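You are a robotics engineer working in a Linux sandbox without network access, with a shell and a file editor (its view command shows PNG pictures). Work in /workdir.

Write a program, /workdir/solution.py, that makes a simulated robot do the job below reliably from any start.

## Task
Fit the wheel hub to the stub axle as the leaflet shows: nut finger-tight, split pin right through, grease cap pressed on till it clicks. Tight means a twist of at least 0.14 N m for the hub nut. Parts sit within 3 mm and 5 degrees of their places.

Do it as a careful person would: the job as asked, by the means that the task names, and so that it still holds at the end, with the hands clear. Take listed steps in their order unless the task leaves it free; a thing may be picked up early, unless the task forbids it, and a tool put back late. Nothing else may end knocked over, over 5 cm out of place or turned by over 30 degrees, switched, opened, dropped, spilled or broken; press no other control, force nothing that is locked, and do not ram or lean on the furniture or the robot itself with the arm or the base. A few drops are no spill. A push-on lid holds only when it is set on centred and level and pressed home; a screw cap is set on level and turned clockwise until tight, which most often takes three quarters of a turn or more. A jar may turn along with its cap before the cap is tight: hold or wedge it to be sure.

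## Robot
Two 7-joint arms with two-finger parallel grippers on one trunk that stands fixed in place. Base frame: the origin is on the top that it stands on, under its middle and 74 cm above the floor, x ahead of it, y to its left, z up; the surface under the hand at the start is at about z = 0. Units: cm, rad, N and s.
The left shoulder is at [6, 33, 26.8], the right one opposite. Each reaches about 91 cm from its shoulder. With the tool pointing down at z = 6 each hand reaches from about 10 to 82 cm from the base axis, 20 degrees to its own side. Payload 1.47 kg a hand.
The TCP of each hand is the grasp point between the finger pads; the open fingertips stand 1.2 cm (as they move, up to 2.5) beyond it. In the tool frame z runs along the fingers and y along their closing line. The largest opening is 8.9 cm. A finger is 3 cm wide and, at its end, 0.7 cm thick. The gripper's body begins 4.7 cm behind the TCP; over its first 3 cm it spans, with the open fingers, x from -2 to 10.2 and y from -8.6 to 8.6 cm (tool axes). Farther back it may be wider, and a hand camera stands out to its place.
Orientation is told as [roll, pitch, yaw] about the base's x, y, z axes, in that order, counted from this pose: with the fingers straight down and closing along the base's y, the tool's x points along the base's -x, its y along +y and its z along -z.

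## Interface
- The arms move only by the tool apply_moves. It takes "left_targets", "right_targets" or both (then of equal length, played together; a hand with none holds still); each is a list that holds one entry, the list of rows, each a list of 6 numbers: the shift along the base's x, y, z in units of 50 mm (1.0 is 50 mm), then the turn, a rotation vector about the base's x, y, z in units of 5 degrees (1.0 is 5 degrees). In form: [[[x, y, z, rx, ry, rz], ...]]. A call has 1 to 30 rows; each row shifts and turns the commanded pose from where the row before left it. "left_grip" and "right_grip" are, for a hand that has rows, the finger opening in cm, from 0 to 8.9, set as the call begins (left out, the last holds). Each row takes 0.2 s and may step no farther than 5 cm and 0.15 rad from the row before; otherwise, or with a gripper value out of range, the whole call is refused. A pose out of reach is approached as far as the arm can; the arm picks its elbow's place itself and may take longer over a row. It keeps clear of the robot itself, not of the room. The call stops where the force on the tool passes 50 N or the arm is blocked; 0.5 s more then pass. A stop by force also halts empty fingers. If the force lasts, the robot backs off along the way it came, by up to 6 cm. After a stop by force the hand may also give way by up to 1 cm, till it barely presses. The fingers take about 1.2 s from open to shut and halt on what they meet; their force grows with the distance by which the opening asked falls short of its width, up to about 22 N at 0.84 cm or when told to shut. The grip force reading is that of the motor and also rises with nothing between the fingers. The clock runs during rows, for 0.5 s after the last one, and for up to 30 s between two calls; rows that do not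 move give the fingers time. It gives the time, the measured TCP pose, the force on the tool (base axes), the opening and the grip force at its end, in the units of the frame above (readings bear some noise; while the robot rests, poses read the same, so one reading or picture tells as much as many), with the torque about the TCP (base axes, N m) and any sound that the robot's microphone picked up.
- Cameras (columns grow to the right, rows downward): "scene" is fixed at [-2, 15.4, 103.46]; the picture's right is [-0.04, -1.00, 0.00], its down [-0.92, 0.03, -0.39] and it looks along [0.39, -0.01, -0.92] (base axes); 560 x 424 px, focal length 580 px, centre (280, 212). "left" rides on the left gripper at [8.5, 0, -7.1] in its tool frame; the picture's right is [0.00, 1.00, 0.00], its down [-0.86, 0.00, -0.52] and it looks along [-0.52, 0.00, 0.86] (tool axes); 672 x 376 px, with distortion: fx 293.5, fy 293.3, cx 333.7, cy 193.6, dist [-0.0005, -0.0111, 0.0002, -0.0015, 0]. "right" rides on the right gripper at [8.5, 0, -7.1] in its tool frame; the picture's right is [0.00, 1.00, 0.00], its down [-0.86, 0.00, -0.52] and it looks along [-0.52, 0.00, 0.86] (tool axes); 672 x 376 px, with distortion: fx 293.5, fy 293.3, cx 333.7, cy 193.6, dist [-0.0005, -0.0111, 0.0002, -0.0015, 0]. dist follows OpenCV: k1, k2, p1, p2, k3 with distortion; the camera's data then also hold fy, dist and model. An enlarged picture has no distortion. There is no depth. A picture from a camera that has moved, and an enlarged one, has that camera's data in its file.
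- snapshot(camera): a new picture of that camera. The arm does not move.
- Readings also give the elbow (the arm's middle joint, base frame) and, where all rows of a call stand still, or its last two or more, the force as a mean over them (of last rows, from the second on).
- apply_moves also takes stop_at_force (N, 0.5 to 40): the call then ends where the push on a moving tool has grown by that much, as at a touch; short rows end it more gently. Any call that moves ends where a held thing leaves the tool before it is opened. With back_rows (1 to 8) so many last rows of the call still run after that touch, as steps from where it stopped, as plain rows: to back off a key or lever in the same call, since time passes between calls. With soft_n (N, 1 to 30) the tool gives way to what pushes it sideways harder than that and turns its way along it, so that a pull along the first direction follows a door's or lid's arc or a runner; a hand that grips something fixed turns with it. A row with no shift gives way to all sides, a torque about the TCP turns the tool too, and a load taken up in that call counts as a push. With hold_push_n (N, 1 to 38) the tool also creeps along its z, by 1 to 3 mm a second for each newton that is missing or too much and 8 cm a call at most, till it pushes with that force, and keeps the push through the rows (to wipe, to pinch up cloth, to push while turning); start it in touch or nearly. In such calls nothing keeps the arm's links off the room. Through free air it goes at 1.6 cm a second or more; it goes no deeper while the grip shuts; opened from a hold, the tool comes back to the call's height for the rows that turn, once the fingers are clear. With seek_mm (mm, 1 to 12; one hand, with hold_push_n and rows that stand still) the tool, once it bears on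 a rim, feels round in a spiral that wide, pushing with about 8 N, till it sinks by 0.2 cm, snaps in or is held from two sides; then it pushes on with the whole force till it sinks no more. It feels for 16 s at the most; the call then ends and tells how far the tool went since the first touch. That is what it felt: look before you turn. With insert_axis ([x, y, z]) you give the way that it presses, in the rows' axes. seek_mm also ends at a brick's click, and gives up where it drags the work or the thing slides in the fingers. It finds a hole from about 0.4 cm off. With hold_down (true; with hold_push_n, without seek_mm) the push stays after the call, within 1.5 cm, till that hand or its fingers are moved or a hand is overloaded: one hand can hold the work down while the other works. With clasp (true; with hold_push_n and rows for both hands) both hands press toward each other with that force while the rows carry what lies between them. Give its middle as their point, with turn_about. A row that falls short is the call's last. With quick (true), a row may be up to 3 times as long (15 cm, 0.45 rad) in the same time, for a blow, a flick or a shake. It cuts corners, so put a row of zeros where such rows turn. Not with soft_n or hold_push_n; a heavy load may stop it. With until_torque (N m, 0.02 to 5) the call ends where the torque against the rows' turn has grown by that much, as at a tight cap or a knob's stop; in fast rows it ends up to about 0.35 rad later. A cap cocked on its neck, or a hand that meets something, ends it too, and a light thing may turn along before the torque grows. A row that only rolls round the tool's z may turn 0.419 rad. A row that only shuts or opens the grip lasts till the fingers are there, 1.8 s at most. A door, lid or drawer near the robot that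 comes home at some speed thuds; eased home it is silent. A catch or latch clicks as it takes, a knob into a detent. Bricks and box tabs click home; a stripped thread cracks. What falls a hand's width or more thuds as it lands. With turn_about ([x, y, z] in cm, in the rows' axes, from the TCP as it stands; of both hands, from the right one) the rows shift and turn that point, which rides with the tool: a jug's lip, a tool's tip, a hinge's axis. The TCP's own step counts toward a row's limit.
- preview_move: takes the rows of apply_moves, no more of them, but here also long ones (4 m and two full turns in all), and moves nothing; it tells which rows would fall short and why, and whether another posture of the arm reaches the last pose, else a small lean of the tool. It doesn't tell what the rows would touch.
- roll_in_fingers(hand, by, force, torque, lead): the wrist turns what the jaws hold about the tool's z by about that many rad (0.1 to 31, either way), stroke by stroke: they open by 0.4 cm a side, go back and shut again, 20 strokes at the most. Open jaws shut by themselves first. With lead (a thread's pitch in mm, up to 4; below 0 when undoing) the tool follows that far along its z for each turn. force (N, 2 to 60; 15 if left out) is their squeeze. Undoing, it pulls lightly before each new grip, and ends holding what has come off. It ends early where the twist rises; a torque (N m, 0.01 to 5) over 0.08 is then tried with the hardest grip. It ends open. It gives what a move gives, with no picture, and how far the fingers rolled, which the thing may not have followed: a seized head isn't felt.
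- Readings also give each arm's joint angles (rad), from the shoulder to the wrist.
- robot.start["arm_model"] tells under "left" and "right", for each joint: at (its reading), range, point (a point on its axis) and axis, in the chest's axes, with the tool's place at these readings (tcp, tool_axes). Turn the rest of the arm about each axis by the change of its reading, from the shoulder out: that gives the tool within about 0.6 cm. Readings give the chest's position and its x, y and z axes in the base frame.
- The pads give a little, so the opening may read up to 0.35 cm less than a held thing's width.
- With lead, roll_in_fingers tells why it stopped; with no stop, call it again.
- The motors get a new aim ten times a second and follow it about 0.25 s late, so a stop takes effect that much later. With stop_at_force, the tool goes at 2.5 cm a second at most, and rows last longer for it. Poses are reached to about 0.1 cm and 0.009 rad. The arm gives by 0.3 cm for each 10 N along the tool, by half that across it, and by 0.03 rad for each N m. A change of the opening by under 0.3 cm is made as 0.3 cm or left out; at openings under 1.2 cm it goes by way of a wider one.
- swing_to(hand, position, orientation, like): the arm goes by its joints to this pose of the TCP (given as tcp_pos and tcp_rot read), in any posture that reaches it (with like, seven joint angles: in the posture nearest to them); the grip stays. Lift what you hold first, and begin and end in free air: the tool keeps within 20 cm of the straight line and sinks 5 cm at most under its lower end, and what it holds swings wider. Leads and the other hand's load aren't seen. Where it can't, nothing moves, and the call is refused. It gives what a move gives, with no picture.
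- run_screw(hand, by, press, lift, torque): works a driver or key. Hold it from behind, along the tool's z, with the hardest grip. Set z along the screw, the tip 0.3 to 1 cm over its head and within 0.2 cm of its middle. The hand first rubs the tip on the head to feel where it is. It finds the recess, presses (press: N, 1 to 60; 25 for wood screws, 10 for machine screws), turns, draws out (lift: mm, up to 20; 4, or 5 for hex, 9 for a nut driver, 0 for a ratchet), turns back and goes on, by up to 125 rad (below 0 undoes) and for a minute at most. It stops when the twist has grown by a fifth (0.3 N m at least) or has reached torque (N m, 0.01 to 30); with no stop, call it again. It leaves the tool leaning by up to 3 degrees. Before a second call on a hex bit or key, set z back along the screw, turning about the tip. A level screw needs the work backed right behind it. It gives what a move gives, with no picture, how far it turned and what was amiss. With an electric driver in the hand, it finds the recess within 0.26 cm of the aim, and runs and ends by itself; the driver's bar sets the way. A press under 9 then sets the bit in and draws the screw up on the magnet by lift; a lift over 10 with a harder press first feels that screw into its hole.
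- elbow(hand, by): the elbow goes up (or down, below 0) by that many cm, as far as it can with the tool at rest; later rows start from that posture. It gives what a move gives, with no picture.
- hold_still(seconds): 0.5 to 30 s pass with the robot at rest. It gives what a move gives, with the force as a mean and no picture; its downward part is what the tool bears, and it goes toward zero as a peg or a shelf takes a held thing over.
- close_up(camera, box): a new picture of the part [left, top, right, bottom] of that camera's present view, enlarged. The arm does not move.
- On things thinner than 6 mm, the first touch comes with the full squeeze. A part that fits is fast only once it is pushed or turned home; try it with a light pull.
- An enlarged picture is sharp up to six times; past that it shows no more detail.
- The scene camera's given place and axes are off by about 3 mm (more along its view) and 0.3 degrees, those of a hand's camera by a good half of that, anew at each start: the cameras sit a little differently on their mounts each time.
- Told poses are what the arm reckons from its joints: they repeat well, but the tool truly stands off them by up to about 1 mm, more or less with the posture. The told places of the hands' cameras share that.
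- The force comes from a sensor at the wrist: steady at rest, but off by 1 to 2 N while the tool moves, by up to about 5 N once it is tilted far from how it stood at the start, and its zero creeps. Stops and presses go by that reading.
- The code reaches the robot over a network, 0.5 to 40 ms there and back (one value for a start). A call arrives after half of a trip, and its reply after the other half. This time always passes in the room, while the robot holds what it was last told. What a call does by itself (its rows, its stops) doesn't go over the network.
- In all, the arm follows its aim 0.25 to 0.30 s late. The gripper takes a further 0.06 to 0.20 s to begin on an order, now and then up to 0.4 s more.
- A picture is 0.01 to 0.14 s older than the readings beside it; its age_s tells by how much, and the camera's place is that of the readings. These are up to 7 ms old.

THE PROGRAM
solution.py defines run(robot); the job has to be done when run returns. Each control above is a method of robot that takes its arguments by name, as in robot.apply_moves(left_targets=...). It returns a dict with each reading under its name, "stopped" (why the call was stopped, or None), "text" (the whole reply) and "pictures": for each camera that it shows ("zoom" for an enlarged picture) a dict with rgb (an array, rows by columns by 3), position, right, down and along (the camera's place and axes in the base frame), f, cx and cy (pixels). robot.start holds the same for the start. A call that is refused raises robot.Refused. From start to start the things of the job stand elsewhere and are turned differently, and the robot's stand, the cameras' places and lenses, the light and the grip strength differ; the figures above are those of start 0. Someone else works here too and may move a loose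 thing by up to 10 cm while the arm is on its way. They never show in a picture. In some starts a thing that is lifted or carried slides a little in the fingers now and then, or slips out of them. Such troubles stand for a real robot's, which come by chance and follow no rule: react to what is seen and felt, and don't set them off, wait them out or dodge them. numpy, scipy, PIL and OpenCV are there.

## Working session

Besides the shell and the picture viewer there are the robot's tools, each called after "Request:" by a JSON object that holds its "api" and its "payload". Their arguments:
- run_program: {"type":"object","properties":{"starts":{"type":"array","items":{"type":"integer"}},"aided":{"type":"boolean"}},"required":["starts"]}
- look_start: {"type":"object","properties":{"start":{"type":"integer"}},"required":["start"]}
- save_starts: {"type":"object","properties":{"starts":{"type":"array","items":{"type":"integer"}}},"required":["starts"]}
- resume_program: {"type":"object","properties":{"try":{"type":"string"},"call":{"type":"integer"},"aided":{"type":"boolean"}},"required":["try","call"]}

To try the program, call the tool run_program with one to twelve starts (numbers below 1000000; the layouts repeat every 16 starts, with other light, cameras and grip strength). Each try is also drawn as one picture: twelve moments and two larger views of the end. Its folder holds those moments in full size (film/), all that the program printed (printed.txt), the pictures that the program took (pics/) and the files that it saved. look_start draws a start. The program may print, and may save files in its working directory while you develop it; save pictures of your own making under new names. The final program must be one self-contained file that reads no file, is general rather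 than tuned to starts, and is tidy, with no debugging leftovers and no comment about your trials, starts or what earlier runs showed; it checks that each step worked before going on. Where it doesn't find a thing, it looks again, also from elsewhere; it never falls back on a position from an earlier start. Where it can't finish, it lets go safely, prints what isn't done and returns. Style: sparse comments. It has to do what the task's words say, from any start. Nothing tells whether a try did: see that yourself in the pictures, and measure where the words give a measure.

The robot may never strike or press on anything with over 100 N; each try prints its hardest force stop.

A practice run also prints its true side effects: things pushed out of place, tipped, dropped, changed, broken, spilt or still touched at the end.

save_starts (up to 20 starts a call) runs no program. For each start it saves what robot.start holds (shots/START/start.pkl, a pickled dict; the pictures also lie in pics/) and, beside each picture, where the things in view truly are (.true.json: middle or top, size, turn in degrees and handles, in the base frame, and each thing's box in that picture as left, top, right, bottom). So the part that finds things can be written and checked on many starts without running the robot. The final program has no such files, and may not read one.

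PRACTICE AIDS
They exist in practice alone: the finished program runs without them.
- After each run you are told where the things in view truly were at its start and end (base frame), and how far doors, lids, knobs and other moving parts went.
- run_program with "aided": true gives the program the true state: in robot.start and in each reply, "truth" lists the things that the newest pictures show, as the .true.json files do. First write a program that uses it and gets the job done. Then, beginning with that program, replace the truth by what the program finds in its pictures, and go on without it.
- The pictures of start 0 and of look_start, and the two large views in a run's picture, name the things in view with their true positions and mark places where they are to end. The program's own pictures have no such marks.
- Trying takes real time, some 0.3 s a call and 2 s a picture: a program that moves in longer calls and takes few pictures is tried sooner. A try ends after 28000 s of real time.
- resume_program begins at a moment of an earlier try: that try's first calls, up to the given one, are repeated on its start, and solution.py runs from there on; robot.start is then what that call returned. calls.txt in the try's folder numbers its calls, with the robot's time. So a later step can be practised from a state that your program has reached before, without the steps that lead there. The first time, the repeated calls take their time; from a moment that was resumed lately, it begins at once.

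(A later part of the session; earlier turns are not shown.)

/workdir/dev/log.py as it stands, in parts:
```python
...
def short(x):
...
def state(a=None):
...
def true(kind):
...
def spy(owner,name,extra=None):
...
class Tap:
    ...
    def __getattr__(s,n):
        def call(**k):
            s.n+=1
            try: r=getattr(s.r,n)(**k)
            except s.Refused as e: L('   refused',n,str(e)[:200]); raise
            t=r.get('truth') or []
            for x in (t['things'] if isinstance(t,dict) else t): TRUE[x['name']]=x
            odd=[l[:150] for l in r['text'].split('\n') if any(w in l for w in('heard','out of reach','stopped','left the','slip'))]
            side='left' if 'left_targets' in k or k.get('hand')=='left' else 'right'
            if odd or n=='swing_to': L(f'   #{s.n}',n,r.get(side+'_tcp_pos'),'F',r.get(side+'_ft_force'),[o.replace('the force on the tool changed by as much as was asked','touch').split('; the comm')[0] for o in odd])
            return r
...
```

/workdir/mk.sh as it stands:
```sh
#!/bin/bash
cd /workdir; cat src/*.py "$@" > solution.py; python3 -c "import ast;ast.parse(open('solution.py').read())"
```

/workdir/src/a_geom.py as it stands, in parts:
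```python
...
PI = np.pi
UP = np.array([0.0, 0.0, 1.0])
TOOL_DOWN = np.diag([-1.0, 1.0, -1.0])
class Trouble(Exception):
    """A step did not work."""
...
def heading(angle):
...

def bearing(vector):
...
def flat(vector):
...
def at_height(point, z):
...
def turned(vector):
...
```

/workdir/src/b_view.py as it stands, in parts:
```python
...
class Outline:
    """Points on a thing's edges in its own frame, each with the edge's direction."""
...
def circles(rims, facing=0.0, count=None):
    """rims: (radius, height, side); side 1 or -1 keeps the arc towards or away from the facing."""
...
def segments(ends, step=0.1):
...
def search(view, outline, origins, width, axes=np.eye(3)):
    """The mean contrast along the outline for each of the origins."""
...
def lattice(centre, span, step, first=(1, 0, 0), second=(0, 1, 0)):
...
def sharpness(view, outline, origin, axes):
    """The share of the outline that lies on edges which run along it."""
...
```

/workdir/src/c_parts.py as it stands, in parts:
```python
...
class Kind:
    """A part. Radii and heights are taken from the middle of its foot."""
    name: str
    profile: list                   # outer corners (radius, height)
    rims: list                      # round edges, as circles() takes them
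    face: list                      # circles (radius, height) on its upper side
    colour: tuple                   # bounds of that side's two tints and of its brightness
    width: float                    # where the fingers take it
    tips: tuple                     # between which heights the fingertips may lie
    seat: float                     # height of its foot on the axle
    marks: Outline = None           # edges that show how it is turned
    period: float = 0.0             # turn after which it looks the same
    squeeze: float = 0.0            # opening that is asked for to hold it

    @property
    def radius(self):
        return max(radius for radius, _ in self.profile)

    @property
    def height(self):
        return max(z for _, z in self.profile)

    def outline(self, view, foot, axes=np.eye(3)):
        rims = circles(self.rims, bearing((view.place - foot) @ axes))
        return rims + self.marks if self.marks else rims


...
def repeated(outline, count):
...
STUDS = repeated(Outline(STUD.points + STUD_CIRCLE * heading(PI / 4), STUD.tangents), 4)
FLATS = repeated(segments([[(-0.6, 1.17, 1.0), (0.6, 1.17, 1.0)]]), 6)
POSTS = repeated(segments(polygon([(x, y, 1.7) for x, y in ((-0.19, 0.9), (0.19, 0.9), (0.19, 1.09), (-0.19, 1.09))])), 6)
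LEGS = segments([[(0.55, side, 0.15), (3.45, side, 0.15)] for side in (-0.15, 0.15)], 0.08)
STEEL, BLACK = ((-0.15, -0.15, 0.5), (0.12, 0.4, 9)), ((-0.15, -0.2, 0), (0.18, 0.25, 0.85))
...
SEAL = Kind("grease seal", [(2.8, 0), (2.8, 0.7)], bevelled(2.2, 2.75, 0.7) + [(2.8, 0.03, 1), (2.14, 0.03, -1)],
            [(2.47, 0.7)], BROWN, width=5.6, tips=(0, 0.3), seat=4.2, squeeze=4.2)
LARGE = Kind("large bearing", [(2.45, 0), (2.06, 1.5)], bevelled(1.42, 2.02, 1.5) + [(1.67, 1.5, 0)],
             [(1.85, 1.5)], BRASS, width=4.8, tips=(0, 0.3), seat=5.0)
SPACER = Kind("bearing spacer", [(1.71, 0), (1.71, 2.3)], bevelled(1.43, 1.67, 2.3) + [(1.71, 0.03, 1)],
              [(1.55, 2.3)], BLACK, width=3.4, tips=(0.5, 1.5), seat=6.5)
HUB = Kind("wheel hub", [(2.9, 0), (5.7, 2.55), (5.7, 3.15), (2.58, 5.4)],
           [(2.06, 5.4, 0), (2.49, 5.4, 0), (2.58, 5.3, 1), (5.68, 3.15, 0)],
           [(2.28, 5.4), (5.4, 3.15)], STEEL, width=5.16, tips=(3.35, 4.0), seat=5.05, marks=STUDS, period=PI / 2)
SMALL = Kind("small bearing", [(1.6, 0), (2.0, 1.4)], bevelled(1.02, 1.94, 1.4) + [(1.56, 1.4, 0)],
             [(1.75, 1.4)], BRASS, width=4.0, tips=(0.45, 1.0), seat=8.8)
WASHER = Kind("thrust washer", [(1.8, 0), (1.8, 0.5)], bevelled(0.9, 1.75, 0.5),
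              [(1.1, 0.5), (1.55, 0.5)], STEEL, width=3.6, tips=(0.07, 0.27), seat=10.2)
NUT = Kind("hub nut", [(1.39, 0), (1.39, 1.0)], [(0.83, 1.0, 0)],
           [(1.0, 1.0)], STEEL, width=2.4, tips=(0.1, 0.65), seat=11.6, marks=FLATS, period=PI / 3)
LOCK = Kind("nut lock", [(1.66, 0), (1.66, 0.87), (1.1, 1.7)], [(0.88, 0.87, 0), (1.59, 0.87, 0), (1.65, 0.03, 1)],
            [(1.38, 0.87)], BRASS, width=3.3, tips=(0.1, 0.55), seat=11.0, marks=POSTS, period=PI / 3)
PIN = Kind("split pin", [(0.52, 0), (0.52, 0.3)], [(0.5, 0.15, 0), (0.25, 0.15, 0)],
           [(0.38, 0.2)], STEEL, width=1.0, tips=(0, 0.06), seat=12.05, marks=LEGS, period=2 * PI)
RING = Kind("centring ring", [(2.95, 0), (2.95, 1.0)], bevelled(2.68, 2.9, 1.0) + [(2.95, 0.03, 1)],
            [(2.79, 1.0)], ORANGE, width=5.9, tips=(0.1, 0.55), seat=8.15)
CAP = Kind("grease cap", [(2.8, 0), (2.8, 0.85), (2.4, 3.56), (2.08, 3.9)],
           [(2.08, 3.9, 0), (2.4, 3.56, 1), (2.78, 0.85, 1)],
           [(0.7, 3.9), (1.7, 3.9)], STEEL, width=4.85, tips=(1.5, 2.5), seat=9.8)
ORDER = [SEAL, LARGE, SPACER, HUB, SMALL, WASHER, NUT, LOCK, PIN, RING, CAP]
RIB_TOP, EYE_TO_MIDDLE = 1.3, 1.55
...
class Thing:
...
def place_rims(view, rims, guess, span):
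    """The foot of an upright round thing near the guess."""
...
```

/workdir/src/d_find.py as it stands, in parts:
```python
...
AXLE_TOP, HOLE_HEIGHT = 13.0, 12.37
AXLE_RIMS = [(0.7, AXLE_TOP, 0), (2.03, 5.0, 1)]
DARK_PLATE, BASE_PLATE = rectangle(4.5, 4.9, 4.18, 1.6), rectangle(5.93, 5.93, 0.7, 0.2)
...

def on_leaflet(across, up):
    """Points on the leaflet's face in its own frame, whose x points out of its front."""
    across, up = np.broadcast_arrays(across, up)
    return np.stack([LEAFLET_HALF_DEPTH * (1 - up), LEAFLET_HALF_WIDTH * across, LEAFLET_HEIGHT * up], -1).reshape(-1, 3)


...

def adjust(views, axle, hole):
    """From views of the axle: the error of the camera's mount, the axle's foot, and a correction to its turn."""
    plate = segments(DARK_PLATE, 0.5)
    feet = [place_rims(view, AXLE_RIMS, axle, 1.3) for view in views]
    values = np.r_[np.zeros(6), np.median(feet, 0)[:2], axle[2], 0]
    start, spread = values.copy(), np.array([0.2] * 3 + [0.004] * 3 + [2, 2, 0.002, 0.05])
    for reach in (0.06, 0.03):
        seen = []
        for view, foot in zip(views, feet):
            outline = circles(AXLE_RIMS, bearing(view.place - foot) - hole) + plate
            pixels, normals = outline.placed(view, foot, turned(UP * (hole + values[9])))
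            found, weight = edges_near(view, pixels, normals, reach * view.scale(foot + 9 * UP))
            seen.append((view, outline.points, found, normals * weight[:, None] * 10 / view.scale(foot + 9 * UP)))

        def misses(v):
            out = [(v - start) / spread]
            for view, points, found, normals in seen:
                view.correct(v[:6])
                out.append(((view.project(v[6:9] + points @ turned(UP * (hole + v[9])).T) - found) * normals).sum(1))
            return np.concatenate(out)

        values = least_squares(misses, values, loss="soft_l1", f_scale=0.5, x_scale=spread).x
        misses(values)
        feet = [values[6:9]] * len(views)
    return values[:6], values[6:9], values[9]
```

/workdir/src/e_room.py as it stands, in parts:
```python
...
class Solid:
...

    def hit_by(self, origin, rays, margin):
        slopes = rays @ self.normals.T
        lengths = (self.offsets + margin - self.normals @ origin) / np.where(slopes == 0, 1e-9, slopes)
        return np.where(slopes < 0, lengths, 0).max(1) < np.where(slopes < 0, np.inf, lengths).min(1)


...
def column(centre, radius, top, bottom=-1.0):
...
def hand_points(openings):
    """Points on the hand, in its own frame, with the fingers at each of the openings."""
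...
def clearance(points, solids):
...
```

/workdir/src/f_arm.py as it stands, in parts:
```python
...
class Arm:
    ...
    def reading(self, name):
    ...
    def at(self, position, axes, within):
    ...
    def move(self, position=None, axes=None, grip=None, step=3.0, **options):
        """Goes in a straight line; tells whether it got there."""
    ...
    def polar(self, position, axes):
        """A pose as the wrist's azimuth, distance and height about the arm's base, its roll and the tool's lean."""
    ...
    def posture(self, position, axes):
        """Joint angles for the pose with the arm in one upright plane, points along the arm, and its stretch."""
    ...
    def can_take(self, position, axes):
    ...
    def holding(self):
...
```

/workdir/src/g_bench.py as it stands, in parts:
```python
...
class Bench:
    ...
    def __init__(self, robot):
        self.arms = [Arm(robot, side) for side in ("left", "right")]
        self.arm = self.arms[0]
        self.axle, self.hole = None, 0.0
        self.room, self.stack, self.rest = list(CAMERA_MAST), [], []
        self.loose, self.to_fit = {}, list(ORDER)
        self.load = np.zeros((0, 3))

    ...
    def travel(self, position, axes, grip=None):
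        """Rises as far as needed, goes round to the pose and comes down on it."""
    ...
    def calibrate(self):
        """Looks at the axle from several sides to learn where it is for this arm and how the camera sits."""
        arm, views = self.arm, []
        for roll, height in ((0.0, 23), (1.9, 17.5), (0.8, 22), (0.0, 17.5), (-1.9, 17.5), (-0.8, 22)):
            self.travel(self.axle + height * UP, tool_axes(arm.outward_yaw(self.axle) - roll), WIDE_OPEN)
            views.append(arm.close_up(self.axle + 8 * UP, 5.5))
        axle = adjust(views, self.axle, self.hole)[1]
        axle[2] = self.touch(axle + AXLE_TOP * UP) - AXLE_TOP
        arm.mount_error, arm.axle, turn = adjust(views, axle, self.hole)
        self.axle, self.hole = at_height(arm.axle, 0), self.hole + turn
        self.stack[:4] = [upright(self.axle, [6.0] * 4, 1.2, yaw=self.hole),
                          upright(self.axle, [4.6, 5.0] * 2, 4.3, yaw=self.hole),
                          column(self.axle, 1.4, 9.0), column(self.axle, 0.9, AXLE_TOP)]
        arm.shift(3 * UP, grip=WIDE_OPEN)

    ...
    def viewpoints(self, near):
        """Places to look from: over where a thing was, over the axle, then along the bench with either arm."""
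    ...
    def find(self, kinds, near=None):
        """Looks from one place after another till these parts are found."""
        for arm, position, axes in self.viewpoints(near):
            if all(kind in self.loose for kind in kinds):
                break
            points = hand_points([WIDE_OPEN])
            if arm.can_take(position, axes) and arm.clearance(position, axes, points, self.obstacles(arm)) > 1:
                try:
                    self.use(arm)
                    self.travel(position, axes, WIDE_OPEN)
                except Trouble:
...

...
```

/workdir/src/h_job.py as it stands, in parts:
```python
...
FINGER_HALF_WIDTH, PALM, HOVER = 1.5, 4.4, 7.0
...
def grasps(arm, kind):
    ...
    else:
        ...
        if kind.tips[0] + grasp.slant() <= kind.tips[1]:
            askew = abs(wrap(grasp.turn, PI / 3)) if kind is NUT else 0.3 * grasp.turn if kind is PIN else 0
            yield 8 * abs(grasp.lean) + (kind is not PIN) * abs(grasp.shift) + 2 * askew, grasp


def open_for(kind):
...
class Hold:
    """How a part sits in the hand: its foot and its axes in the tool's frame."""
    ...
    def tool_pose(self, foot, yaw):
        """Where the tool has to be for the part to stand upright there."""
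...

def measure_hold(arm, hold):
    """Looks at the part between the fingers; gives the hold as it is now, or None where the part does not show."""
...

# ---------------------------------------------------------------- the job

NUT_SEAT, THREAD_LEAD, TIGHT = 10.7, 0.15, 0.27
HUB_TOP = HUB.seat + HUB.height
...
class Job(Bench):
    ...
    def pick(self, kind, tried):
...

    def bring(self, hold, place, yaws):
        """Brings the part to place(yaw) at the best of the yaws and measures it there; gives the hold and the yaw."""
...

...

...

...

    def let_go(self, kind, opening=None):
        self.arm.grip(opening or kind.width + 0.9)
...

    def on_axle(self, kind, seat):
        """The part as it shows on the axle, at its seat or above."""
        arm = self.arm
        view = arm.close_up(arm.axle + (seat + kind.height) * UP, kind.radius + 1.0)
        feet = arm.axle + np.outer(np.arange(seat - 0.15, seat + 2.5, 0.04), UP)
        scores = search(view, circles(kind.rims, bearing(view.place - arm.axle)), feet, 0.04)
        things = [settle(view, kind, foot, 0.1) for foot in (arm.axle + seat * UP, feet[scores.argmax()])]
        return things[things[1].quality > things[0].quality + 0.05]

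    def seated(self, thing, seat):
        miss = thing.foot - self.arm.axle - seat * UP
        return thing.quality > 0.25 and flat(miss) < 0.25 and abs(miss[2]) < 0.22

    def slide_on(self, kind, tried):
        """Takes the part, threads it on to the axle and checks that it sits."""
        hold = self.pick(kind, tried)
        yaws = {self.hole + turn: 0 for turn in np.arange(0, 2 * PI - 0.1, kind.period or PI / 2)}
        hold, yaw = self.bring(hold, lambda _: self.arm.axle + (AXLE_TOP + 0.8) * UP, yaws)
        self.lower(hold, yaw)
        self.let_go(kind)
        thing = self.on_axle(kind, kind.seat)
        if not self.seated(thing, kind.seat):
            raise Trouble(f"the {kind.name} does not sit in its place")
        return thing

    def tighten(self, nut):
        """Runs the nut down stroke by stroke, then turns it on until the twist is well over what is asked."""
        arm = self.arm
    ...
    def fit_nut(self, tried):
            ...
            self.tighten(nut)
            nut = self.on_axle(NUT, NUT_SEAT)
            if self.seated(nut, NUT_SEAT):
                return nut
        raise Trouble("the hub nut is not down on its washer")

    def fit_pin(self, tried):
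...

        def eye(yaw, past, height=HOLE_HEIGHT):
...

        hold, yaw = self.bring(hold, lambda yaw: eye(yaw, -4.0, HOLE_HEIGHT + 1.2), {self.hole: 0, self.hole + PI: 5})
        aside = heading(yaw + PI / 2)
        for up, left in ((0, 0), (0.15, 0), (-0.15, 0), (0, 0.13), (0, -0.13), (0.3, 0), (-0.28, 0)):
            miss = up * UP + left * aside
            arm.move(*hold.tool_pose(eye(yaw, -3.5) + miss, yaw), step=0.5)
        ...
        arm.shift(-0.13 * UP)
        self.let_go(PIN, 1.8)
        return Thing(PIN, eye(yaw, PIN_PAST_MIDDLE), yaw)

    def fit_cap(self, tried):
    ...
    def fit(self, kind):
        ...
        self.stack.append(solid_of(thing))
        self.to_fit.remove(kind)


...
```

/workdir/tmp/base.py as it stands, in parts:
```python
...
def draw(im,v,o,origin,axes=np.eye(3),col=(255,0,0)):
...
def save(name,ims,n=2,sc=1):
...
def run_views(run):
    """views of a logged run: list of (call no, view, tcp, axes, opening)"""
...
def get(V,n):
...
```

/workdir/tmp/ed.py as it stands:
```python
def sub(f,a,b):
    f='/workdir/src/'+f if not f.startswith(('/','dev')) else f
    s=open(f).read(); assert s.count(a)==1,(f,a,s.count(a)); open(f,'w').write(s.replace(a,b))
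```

View /workdir/tmp/m.png

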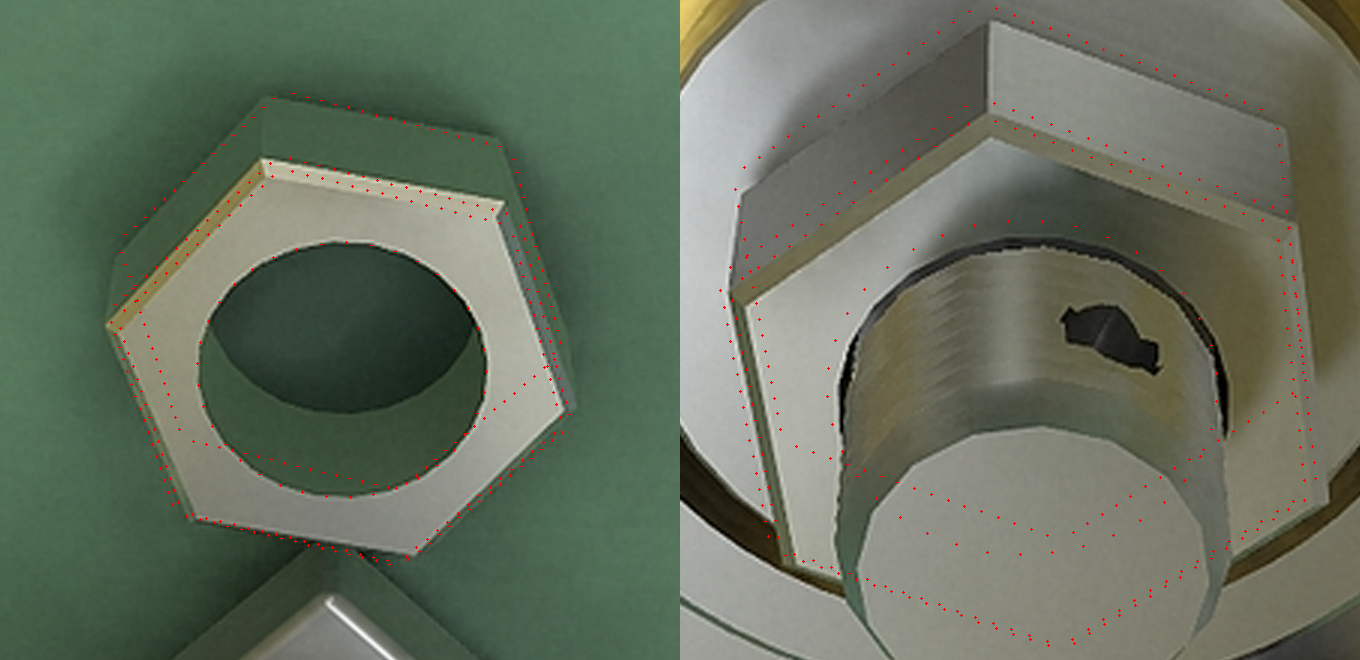

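```bash
cd /workdir && python3 - <<'EOF'
exec(open('/workdir/tmp/ed.py').read())
sub('c_parts.py','''    squeeze: float = 0.0            # opening that is asked for to hold it
''','''    squeeze: float = 0.0            # opening that is asked for to hold it
    flanks: Outline = None          # straight edges that show from their own side only
''')
sub('c_parts.py','''        rims = circles(self.rims, bearing((view.place - foot) @ axes))
        return rims + self.marks if self.marks else rims
''','''        facing = bearing((view.place - foot) @ axes)
        outline = circles(self.rims, facing)
        if self.flanks:
            outline += self.flanks.pick(np.cross(UP, self.flanks.tangents) @ heading(facing) > 0.3)
        return outline + self.marks if self.marks else outline
''')
sub('c_parts.py','''FLATS = repeated(segments([[(-0.6, 1.17, 1.0), (0.6, 1.17, 1.0)]]), 6)
''','''FLATS = repeated(segments([[(-0.58, 1.13, 1.0), (0.58, 1.13, 1.0)]]), 6)
FLANKS = repeated(segments([[(-0.62, 1.2, z), (0.62, 1.2, z)] for z in (0.93, 0.07)]), 6)
''')
sub('c_parts.py','''[(0.83, 1.0, 0)],
           [(1.0, 1.0)], STEEL, width=2.4, tips=(0.1, 0.65), seat=11.6, marks=FLATS, period=PI / 3)''','''[(0.825, 1.0, 0)],
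           [(0.98, 1.0)], STEEL, width=2.4, tips=(0.1, 0.65), seat=11.6, marks=FLATS, period=PI / 3, flanks=FLANKS)''')
sub('d_find.py','''def adjust(views, axle, hole):
    """From views of the axle: the error of the camera's mount, the axle's foot, and a correction to its turn."""
    plate = segments(DARK_PLATE, 0.5)
    feet = [place_rims(view, AXLE_RIMS, axle, 1.3) for view in views]
''','''def adjust(views, axle, hole, covered_by):
    """From views of the axle: the error of the camera's mount, the axle's foot, and a correction to its turn.

    covered_by holds the rims of the uppermost part on the axle, if there is one."""
    rims = AXLE_RIMS[:1] + covered_by if covered_by else AXLE_RIMS
    feet = [place_rims(view, rims, axle, 0.6 if covered_by else 1.3) for view in views]
''')
sub('d_find.py','''            outline = circles(AXLE_RIMS, bearing(view.place - foot) - hole) + plate
''','''            outline = (circles(AXLE_RIMS[:1]) if covered_by else
                       circles(AXLE_RIMS, bearing(view.place - foot) - hole) + segments(DARK_PLATE, 0.5))
''')
sub('g_bench.py','''        axle = adjust(views, self.axle, self.hole)[1]
''','''        covered_by = [(radius, thing.foot[2] + z, side) for thing in self.fitted if thing.kind is not PIN
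                      for radius, z, side in thing.kind.rims][-4:]
        axle = adjust(views, self.axle, self.hole, covered_by)[1]
''')
sub('g_bench.py','adjust(views, axle, self.hole)\n','adjust(views, axle, self.hole, covered_by)\n')
sub('g_bench.py','''        self.loose, self.to_fit = {}, list(ORDER)
''','''        self.loose, self.to_fit, self.fitted = {}, list(ORDER), []
''')
sub('h_job.py','''        self.to_fit.remove(kind)
''','''        self.fitted.append(thing)
        self.to_fit.remove(kind)
''')
sub('h_job.py','+ 2 * askew','+ 6 * askew')
sub('h_job.py','0.3 * grasp.turn if kind is PIN','0.1 * grasp.turn if kind is PIN')
s=open('src/h_job.py').read()
a=s.index('def measure_hold'); b=s.index('# ---------------------------------------------------------------- the job')
s=s[:a]+'''def refine(view, kind, foot, axes, frame, spread, shape=np.eye(3), hidden_by=None):
    """Fits the part's pose; spread bounds its shifts and tilts along the frame's axes and its turn about its own."""
    outline = kind.outline(view, foot, axes)
    outline = Outline(outline.points @ shape, outline.tangents @ shape)
    if hidden_by:
        outline = outline.pick(~hidden_by.hides(view.place, foot + outline.points @ axes.T))

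    def pose(v):
        return foot + frame @ v[:3], turned(frame[:, :2] @ v[3:5]) @ axes @ turned(UP * v[5])

    fitted = pose(fit(view, outline, pose, np.maximum(spread, 1e-4), (0.08, 0.05, 0.03, 0.02))[0])
    return sharpness(view, outline, *fitted), *fitted


def measure_hold(arm, view, hold):
    """The hold as the picture shows it now, or None where the part does not show between the fingers."""
    kind, foot, axes = hold.kind, hold.foot(arm), arm.axes @ hold.axes
    ahead, across, down = arm.axes.T
    squash = arm.opening / kind.width if kind.squeeze else 1
    shape = hold.axes.T @ np.diag([1 + 0.3 * (1 - squash), squash, 1]) @ hold.axes
    rims = kind.outline(view, foot, axes) if kind is PIN else circles(kind.rims, bearing((view.place - foot) @ axes))
    rims = Outline(rims.points @ shape, rims.tangents @ shape)

    def attempt(along, sink, pitch, tilt):
        pitched, found = turned(across * pitch) @ axes, foot
        for span, step in ((along, 0.1), (0.1, 0.03)):
            feet = lattice(found, (span, min(span, sink)), step, ahead, down)
            found = feet[search(view, rims, feet, 0.6 * step, pitched).argmax()]
        if kind.marks:
            turns = np.linspace(-0.2, 0.2, 21) if kind in (PIN, HUB) else np.arange(-0.5, 0.5, 0.03) * kind.period
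            pitched = max((pitched @ turned(UP * turn) for turn in turns),
                          key=lambda turn: search(view, kind.marks, [found], 0.04, turn)[0])
        spread = [along, 0.06, max(sink, 0.02), 0, tilt, 0.1 * bool(kind.marks)]
        return refine(view, kind, found, pitched, arm.axes, spread, shape)

    as_taken = attempt(1.2 if kind is PIN else 0.2, 0, 0, 0.005)
    slid = max((attempt(1.2, 1.0, pitch, 0.1) for pitch in (0, 0.15, -0.15, 0.35, -0.35)), key=lambda entry: entry[0])
    quality, foot, axes = slid if slid[0] > as_taken[0] + 0.12 else as_taken
    return Hold(kind, arm.axes.T @ (foot - arm.position), arm.axes.T @ axes) if quality > 0.3 else None


'''+s[b:]
a=s.index('    def bring('); b=s.index('    def let_go(')
s=s[:a]+'''    def check_hold(self, hold):
        arm, kind = self.arm, hold.kind
        if arm.holding():
            centre = hold.foot(arm) + arm.axes @ hold.axes @ [EYE_TO_MIDDLE * (kind is PIN), 0, kind.height * 0.6]
            hold = measure_hold(arm, arm.close_up(centre, max(kind.radius, 2.0) + 0.8), hold)
            if hold:
                return hold
        raise Trouble(f"the {kind.name} is not in the hand as it should be")

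    def bring(self, hold, place, yaws):
        """Brings the part to place(yaw) at the best of the yaws and measures it there; gives the hold and the yaw."""
        arm = self.arm
        points = hand_points([open_for(hold.kind)])

        def cost(yaw):
            position, axes = hold.tool_pose(place(yaw), yaw)
            gap = arm.clearance(at_height(position, 11), axes, points, self.room)
            roll = abs(arm.polar(position, axes)[3])
            return yaws[yaw] + 0.3 * roll + max(0, 2 - gap) + 50 * (not arm.can_take(position, axes))

        yaw = min(yaws, key=cost)
        self.travel(*hold.tool_pose(place(yaw), yaw))
        return self.line_up(hold, place(yaw), yaw), yaw

    def line_up(self, hold, foot, yaw):
        for _ in range(3):
            hold = self.check_hold(hold)
            position, axes = hold.tool_pose(foot, yaw)
            close = self.arm.at(position, axes, 0.4)
            self.arm.move(position, axes, step=0.5)
            if close:
                break
        return hold

    def lower(self, hold, yaw):
        """Threads the part down the axle as far as it and the hand can go; where it catches, lines it up anew."""
        arm, kind = self.arm, hold.kind
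        over = arm.axle + (AXLE_TOP + 0.8) * UP
        for attempt in range(7):
            aside = 0.1 * (attempt > 1) * heading(1.26 * attempt)
            position, axes = hold.tool_pose(arm.axle + aside + (kind.seat - 0.3) * UP, yaw)
            position[2] = max(position[2], arm.axle[2] + AXLE_TOP - PALM)
            if kind in (SMALL, WASHER):
                position[2] = max(position[2], arm.axle[2] + HUB_TOP + 0.08 - (hand_points([arm.opening]) @ axes[2]).min())
            arm.move(at_height(position, arm.aim[2]))
            for force in (4, 7):
                arm.move(position, step=0.3, stop_at_force=force)
                if arm.position[2] < position[2] + 0.5:
                    return
            arm.move(at_height(arm.aim, hold.tool_pose(over, yaw)[0][2]), step=0.5, stop_at_force=12)
            hold = self.line_up(hold, over, yaw)
        raise Trouble(f"the {kind.name} does not go down the axle")

'''+s[b:]
a=s.index('    def on_axle('); b=s.index('    def slide_on(')
s=s[:a]+'''    def on_axle(self, kind, seat):
        """The part as it shows on the axle, and whether it sits at that height."""
        arm = self.arm
        view = arm.close_up(arm.axle + (seat + kind.height) * UP, kind.radius + 1.0)
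        shaft = column(arm.axle, 0.8, AXLE_TOP) if kind is not CAP else None

        def attempt(foot, tilt, spread):
            axes = turned(tilt)
            if kind.marks:
                yaws = np.arange(0, kind.period, 0.02)
                axes = max((axes @ turned(UP * yaw) for yaw in yaws),
                           key=lambda turn: search(view, kind.marks, [foot], 0.05, turn)[0])
            return refine(view, kind, foot, axes, np.eye(3), spread + [0.1 * bool(kind.marks)], hidden_by=shaft)

        def raised(tilt):
            feet = arm.axle + np.outer(np.arange(seat + 0.3, AXLE_TOP, 0.05), UP)
            scores = search(view, circles(kind.rims, bearing(view.place - arm.axle)), feet, 0.06, turned(tilt))
            return attempt(feet[scores.argmax()], tilt, [0.1, 0.1, 0.2, 0.1, 0.1])

        seated = attempt(place_rims(view, kind.rims, arm.axle + seat * UP, 0), 0 * UP, [0.1, 0.1, 0.05, 0.005, 0.005])
        tilts = [0 * UP] + [0.25 * heading(angle) for angle in np.arange(6) * PI / 3]
        hung = max(map(raised, tilts), key=lambda entry: entry[0])
        sits = seated[0] > max(0.3, hung[0] - 0.1)
        quality, foot, axes = seated if sits else hung
        return Thing(kind, foot, bearing(axes[:, 0]), quality), sits

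'''+s[b:]
open('src/h_job.py','w').write(s)
sub('h_job.py','''        thing = self.on_axle(kind, kind.seat)
        if not self.seated(thing, kind.seat):
''','''        thing, sits = self.on_axle(kind, kind.seat)
        if not sits:
''')
sub('h_job.py','''            nut = self.on_axle(NUT, NUT_SEAT)
            if self.seated(nut, NUT_SEAT):
''','''            nut, sits = self.on_axle(NUT, NUT_SEAT)
            if sits:
''')
sub('e_room.py','''    def hit_by(self, origin, rays, margin):
        slopes = rays @ self.normals.T
        lengths = (self.offsets + margin - self.normals @ origin) / np.where(slopes == 0, 1e-9, slopes)
        return np.where(slopes < 0, lengths, 0).max(1) < np.where(slopes < 0, np.inf, lengths).min(1)
''','''    def hit_by(self, origin, rays, margin, within=np.inf):
        slopes = rays @ self.normals.T
        lengths = (self.offsets + margin - self.normals @ origin) / np.where(slopes == 0, 1e-9, slopes)
        return np.where(slopes < 0, lengths, 0).max(1) < np.where(slopes < 0, within, lengths).min(1)

    def hides(self, origin, points):
        return self.hit_by(origin, points - origin, 0, 0.995)
''')
EOF
cat > tmp/sim.py <<'EOF'
exec(open('/workdir/tmp/base.py').read())
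for f in ['f_arm','g_bench','h_job']: exec(open('/workdir/src/'+f+'.py').read())
class FakeArm:
    def __init__(s,V,n,axle=None):
        s.v=get(V,n); _,_,s.position,s.axes,s.opening,_=V[n]; s.axle=axle
    def close_up(s,*a): return s.v
Q=[]
_r=refine
def refine(*a,**k):
    r=_r(*a,**k); Q.append((round(r[0],2),np.round(r[1],2).tolist(),round(float(np.degrees(np.arccos(min(1,r[2][2,2])))),1))); return r
def hold_of(kind,off,yaw=0): return Hold(kind,np.array(off,float),TOOL_DOWN.T@turned(UP*np.radians(yaw)))
EOF
cat > tmp/t23.py <<'EOF'
exec(open('/workdir/tmp/sim.py').read())
V=run_views('028_start38'); axle=np.array([36.66,-15.57,-0.01])
for n,kind,off,yaw in((65,SEAL,(0,0,2.46),0),(85,LARGE,(-.78,0,2.44),0),(104,SPACER,(0,0,2.95),0),(121,HUB,(0,0,5.6),90),(139,SMALL,(0,0,2.81),0),(156,WASHER,(-.04,0,2.49),0),(174,NUT,(0,0,2.62),-45)):
    a=FakeArm(V,n); Q.clear(); t=time.time(); h=measure_hold(a,a.v,hold_of(kind,off,yaw)); print(kind.name,h.offset,round(time.time()-t,2),Q[0],max(Q[1:]))
j=Job.__new__(Job)
for n,kind,seat in((72,SEAL,4.2),(90,LARGE,5),(109,SPACER,6.5),(127,HUB,5.05),(144,SMALL,8.8),(161,WASHER,10.2),(196,NUT,11.6),(247,NUT,10.7),(256,NUT,10.7),(256,NUT,11.6),(90,SPACER,6.5),(72,LARGE,5),(127,SMALL,8.8),(144,WASHER,10.2),(161,NUT,11.6),(256,LOCK,11),(256,RING,8.15),(256,CAP,9.8)):
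    j.arm=FakeArm(V,n,axle); Q.clear(); t=time.time(); th,s=j.on_axle(kind,seat); print(n,kind.name,s,round(np.degrees(th.yaw)),round(time.time()-t,2),Q[0],max(Q[1:]))
EOF
python3 tmp/t23.py
```

```text
grease seal [0.223 0.002 2.45 ] 0.15 (0.54, [36.83, -15.4, 13.81], 0.2) (0.65, [36.7, -15.53, 13.85], 5.0)
large bearing [-0.86  -0.     2.411] 0.13 (0.84, [36.62, -15.61, 13.81], 0.5) (0.81, [36.69, -15.53, 13.89], 0.1)
bearing spacer [-0.051 -0.007  2.96 ] 0.12 (0.84, [36.64, -15.6, 13.77], 0.1) (0.84, [36.64, -15.6, 13.77], 0.1)
wheel hub [ 0.011 -0.002  5.643] 0.15 (0.65, [36.67, -15.58, 13.74], 0.4) (0.62, [36.67, -15.59, 13.72], 0.4)
small bearing [-0.    -0.001  2.812] 0.12 (0.83, [36.69, -15.56, 13.76], 0.2) (0.85, [36.69, -15.56, 13.75], 0.2)
thrust washer [-0.077 -0.006  2.488] 0.1 (0.83, [36.61, -15.54, 13.75], 0.3) (0.83, [36.61, -15.53, 13.76], 0.3)
hub nut [-0.036 -0.005  2.59 ] 0.09 (0.82, [36.62, -15.6, 13.81], 0.1) (0.84, [36.65, -15.6, 13.84], 0.1)
72 grease seal True 0 0.11 (0.73, [36.65, -15.54, 4.27], 0.1) (0.76, [36.67, -15.52, 4.35], 0.3)
90 large bearing True 0 0.1 (0.69, [36.75, -15.51, 5.01], 0.0) (0.41, [36.67, -15.63, 6.01], 15.5)
109 bearing spacer True 0 0.1 (0.9, [36.67, -15.52, 6.52], 0.1) (0.88, [36.7, -15.52, 6.59], 0.6)
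127 wheel hub True 45 0.17 (0.71, [36.68, -15.54, 5.12], 0.1) (0.71, [36.71, -15.52, 5.16], 0.4)
144 small bearing True 0 0.09 (0.76, [36.63, -15.59, 8.8], 0.1) (0.77, [36.68, -15.53, 8.88], 1.4)
161 thrust washer True 0 0.07 (0.89, [36.68, -15.55, 10.24], 0.1) (0.7, [36.7, -15.55, 10.52], 5.6)
196 hub nut False -2 0.13 (0.35, [36.71, -15.62, 11.6], 0.1) (0.49, [36.76, -15.58, 12.14], 10.9)
247 hub nut True 48 0.14 (0.83, [36.67, -15.55, 10.73], 0.1) (0.16, [36.65, -15.5, 11.59], 16.0)
256 hub nut False 49 0.13 (0.7, [36.76, -15.57, 10.7], 0.0) (0.86, [36.65, -15.52, 10.89], 0.3)
256 hub nut False 53 0.13 (0.16, [36.77, -15.55, 11.59], 0.0) (0.24, [36.68, -15.55, 11.96], 18.9)
90 bearing spacer False -1 0.1 (0.16, [36.73, -15.52, 6.48], 0.0) (0.27, [36.67, -15.58, 6.64], 14.2)
72 large bearing False -1 0.1 (0.07, [36.48, -15.5, 4.99], 0.0) (0.1, [36.68, -15.55, 5.64], 14.0)
127 small bearing False 0 0.08 (0.16, [36.69, -15.56, 8.79], 0.0) (0.21, [36.71, -15.51, 9.44], 2.2)
144 thrust washer True 0 0.07 (0.34, [36.66, -15.62, 10.18], 0.0) (0.28, [36.62, -15.57, 10.67], 11.2)
161 hub nut False 33 0.14 (0.08, [36.61, -15.62, 11.59], 0.0) (0.12, [36.68, -15.56, 11.79], 0.6)
256 nut lock False 28 0.16 (0.05, [36.78, -15.56, 10.98], 0.0) (0.14, [36.78, -15.66, 11.41], 16.7)
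256 centring ring False -1 0.11 (0.03, [36.77, -15.42, 8.13], 0.0) (0.1, [36.65, -15.57, 11.26], 14.9)
256 grease cap False -1 0.08 (0.04, [36.69, -15.59, 9.8], 0.0) (0.08, [36.71, -15.61, 10.68], 14.6)
```

```bash
cd /workdir && cat > tmp/t24.py <<'EOF'
exec(open('/workdir/tmp/sim.py').read())
V=run_views('028_start38')
a=FakeArm(V,65); h=hold_of(SEAL,(0,0,2.46)); v=a.v
best=[]
for sx in np.arange(0.96,1.3,0.02):
  for sy in (0.74,0.757,0.78):
    shape=np.diag([sx,sy,1])
    q,f,ax=_r(v,SEAL,h.foot(a),a.axes@h.axes,a.axes,[0.3,0.06,0.02,0,0.005,0],shape)
    best.append((round(q,2),round(sx,2),sy,np.round(a.axes.T@(f-a.position),2).tolist()))
print(sorted(best)[::-1][:5])
sx,sy=sorted(best)[-1][1:3]; o=SEAL.outline(v,h.foot(a),a.axes@h.axes); o=Outline(o.points*[sx,sy,1],o.tangents)
save('m',[draw(v.rgb.copy(),v,o,a.position+a.axes@sorted(best)[-1][3],a.axes@h.axes,(0,255,255))],1,1.5)
EOF
python3 tmp/t24.py
```

```text
[(0.74, np.float64(1.0), 0.757, [0.07, -0.0, 2.44]), (0.74, np.float64(0.98), 0.757, [0.09, -0.0, 2.41]), (0.7, np.float64(1.02), 0.757, [0.02, -0.0, 2.47]), (0.67, np.float64(0.98), 0.74, [0.07, 0.0, 2.43]), (0.65, np.float64(1.0), 0.74, [0.06, -0.0, 2.45])]
```

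View /workdir/tmp/m.png

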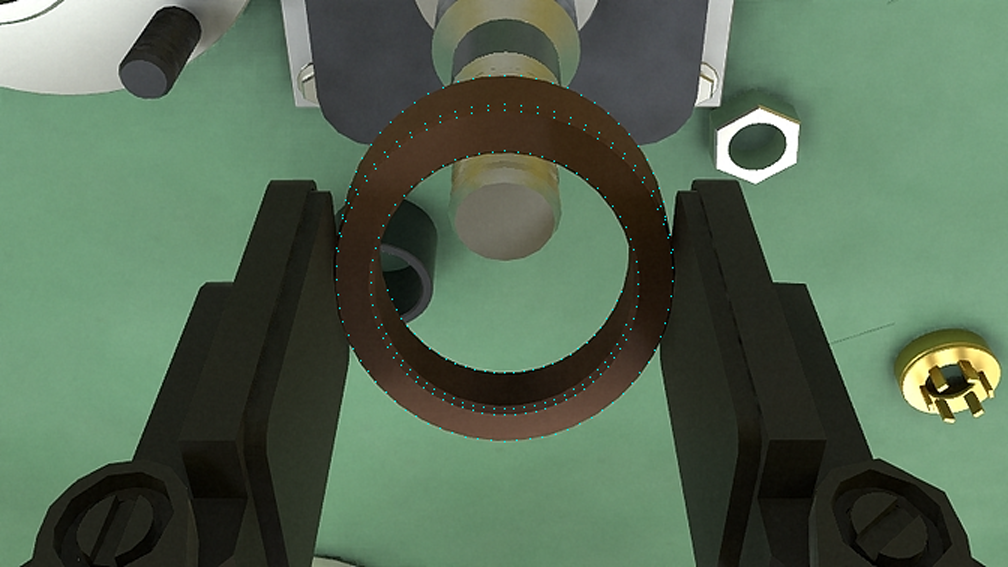

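```bash
cd /workdir && python3 - <<'EOF'
exec(open('/workdir/tmp/ed.py').read())
sub('h_job.py','np.diag([1 + 0.3 * (1 - squash), squash, 1])','np.diag([1, squash, 1])')
sub('d_find.py','''def on_leaflet(''','''def axle_in(view, axle):
    """The axle's foot as this picture has it, which takes out the small error of the arm's present posture."""
    top = circles(AXLE_RIMS[:1])
    shift, _ = fit(view, top, lambda v: (axle + [v[0], v[1], 0], np.eye(3)), [0.1, 0.1], (0.07, 0.04, 0.02))
    found = axle + [shift[0], shift[1], 0]
    return found if sharpness(view, top, found, np.eye(3)) > 0.4 else axle


def on_leaflet(''')
s=open('src/h_job.py').read()
a=s.index('    def on_axle('); b=s.index('    def slide_on(')
s=s[:a]+'''    def on_axle(self, kind, seat):
        """The part as it shows on the axle, and whether it sits at that height."""
        arm = self.arm
        view = arm.close_up(arm.axle + (seat + kind.height + AXLE_TOP) / 2 * UP, max(kind.radius + 1, (AXLE_TOP - seat) / 2))
        axle = arm.axle if kind is CAP else axle_in(view, arm.axle)
        shaft = None if kind is CAP else column(axle, 0.8, AXLE_TOP)

        def attempt(foot, tilt, spread):
            axes = turned(tilt)
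            if kind.marks:
                yaws = np.arange(0, kind.period, 0.02)
                axes = max((axes @ turned(UP * yaw) for yaw in yaws),
                           key=lambda turn: search(view, kind.marks, [foot], 0.05, turn)[0])
            return refine(view, kind, foot, axes, np.eye(3), spread + [0.1 * bool(kind.marks)], hidden_by=shaft)

        def raised(tilt):
            feet = axle + np.outer(np.arange(seat + 0.3, AXLE_TOP, 0.05), UP)
            scores = search(view, circles(kind.rims, bearing(view.place - axle)), feet, 0.06, turned(tilt))
            return attempt(feet[scores.argmax()], tilt, [0.08, 0.08, 0.2, 0.1, 0.1])

        seated = attempt(place_rims(view, kind.rims, axle + seat * UP, 0), 0 * UP, [0.1, 0.1, 0.05, 0.005, 0.005])
        tilts = [0 * UP] + [0.25 * heading(angle) for angle in np.arange(6) * PI / 3]
        hung = max(map(raised, tilts), key=lambda entry: entry[0])
        quality, foot, axes = seated if seated[0] > hung[0] - 0.1 else hung
        sits = quality > 0.42 and flat(foot - axle) < 0.25 and abs(foot[2] - axle[2] - seat) < 0.25 and flat(axes[:, 2]) < 0.08
        return Thing(kind, foot, bearing(axes[:, 0]), quality), sits

'''+s[b:]
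open('src/h_job.py','w').write(s)
sub('h_job.py','''        aside = heading(yaw + PI / 2)
''','''        aside = heading(yaw + PI / 2)
        axle = axle_in(arm.close_up(axle + AXLE_TOP * UP, 2), axle)
''')
sub('h_job.py','''        arm = self.arm

        def eye(yaw, past, height=HOLE_HEIGHT):
            return arm.axle + (past''','''        arm, axle = self.arm, self.arm.axle

        def eye(yaw, past, height=HOLE_HEIGHT):
            return axle + (past''')
sub('h_job.py','''        self.let_go(PIN, 1.8)
''','''        self.let_go(PIN, 1.8)
        arm.close_up(axle + HOLE_HEIGHT * UP, 3)
''')
s=open('dev/log.py').read()
a=s.index('Q=[]')
s=s[:a]+'''Q=[]
_rf=refine
def refine(*a,**k):
    r=_rf(*a,**k); Q.append((r[0],r[1],np.degrees(np.arccos(min(1,r[2][2,2]))))); return r
def qs():
    if not Q: return ''
    f=lambda q:f'{q[0]:.2f}{q[1]}t{q[2]:.0f}'
    s='A'+f(Q[0])+(' B'+f(max(Q[1:],key=lambda q:q[0])) if Q[1:] else ''); Q.clear(); return s
N=lambda: f'#{JOB[0].arm.robot.n}'
spy(Bench,'calibrate',lambda s:f'{s.arm.side} {s.arm.axle} {np.degrees(s.hole):.1f} {s.arm.mount_error*[1,1,1,100,100,100]}')
spy(Bench,'look_round',lambda s:f'{N()} missing {[k.name for k in s.to_fit if k not in s.loose]}')
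spy(Bench,'note',lambda s,t:N()+short(t))
for n in('travel','find','touch'): spy(Bench,n,False)
spy(Job,'plan_grasp'); spy(Job,'approach',lambda s,k,t:N()+' '+true(k)); spy(Job,'pick',lambda *a:state())
spy(None,'measure_hold',lambda a,v,h:f'{N()} {qs()} o{a.opening} g{a.reading("finger_force")} was {h.offset} '+true(h.kind))
spy(None,'axle_in',lambda v,a:f'from {a}')
spy(Job,'lower',lambda s,h,y:f'foot {h.foot(s.arm)-s.arm.axle} '+state())
spy(Job,'on_axle',lambda s,k,z:f'{N()} {qs()} '+true(k)); spy(Job,'nip_up',lambda *a:state()); spy(Job,'put_back',lambda s:N())
for n in('slide_on','tighten','fit_nut','fit_cap','bring','check_hold'): spy(Job,n,False)
spy(Job,'fit_pin',lambda s,t:N()+true(PIN))
spy(Job,'fit',lambda s,k:f'======== {k.name} {N()}')
'''
s=s.replace("""            if odd or n=='swing_to':""","""            if odd:""")
open('dev/log.py','w').write(s)
sub('g_bench.py','''        for arm, position, axes in self.viewpoints(near):
''','''        for arm, position, axes in list(self.viewpoints(near))[:14]:
''')
EOF
python3 tmp/t23.py | tail -18; ./mk.sh dev/log.py
```

```text
72 grease seal True 0 0.1 (0.73, [36.65, -15.54, 4.27], 0.1) (0.76, [36.67, -15.52, 4.35], 0.4)
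90 large bearing True 0 0.1 (0.69, [36.75, -15.51, 5.01], 0.0) (0.39, [36.65, -15.61, 6.0], 15.4)
109 bearing spacer True 0 0.09 (0.9, [36.67, -15.52, 6.52], 0.1) (0.88, [36.7, -15.52, 6.58], 0.5)
127 wheel hub True 45 0.17 (0.71, [36.68, -15.54, 5.11], 0.1) (0.71, [36.71, -15.52, 5.16], 0.4)
144 small bearing True 0 0.08 (0.76, [36.63, -15.59, 8.8], 0.1) (0.76, [36.68, -15.53, 8.88], 1.3)
161 thrust washer True 0 0.07 (0.9, [36.68, -15.55, 10.24], 0.1) (0.69, [36.71, -15.55, 10.5], 4.9)
196 hub nut False 56 0.12 (0.33, [36.71, -15.62, 11.6], 0.0) (0.47, [36.74, -15.52, 12.08], 11.4)
247 hub nut True 49 0.13 (0.79, [36.67, -15.55, 10.73], 0.1) (0.16, [36.66, -15.52, 11.55], 15.4)
256 hub nut True 49 0.13 (0.86, [36.73, -15.55, 10.73], 0.1) (0.7, [36.69, -15.47, 11.02], 4.3)
256 hub nut False 2 0.12 (0.13, [36.86, -15.57, 11.58], 0.0) (0.21, [36.75, -15.57, 11.9], 12.3)
90 bearing spacer False -1 0.09 (0.16, [36.73, -15.52, 6.48], 0.0) (0.27, [36.67, -15.58, 6.64], 14.2)
72 large bearing False 0 0.1 (0.07, [36.48, -15.5, 4.99], 0.0) (0.1, [36.68, -15.56, 5.64], 13.8)
127 small bearing False 0 0.08 (0.18, [36.69, -15.56, 8.79], 0.0) (0.22, [36.7, -15.53, 9.43], 0.8)
144 thrust washer False 0 0.07 (0.33, [36.66, -15.62, 10.19], 0.0) (0.28, [36.64, -15.56, 10.66], 10.1)
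161 hub nut False 35 0.13 (0.04, [36.63, -15.65, 11.59], 0.0) (0.11, [36.73, -15.56, 11.82], 1.4)
256 nut lock False 45 0.13 (0.09, [36.77, -15.54, 10.99], 0.0) (0.1, [36.81, -15.57, 11.27], 13.9)
256 centring ring False 0 0.1 (0.06, [36.68, -15.53, 8.13], 0.0) (0.1, [36.78, -15.55, 9.3], 14.7)
256 grease cap False 0 0.07 (0.04, [36.69, -15.59, 9.8], 0.0) (0.07, [36.7, -15.58, 10.67], 14.7)
```

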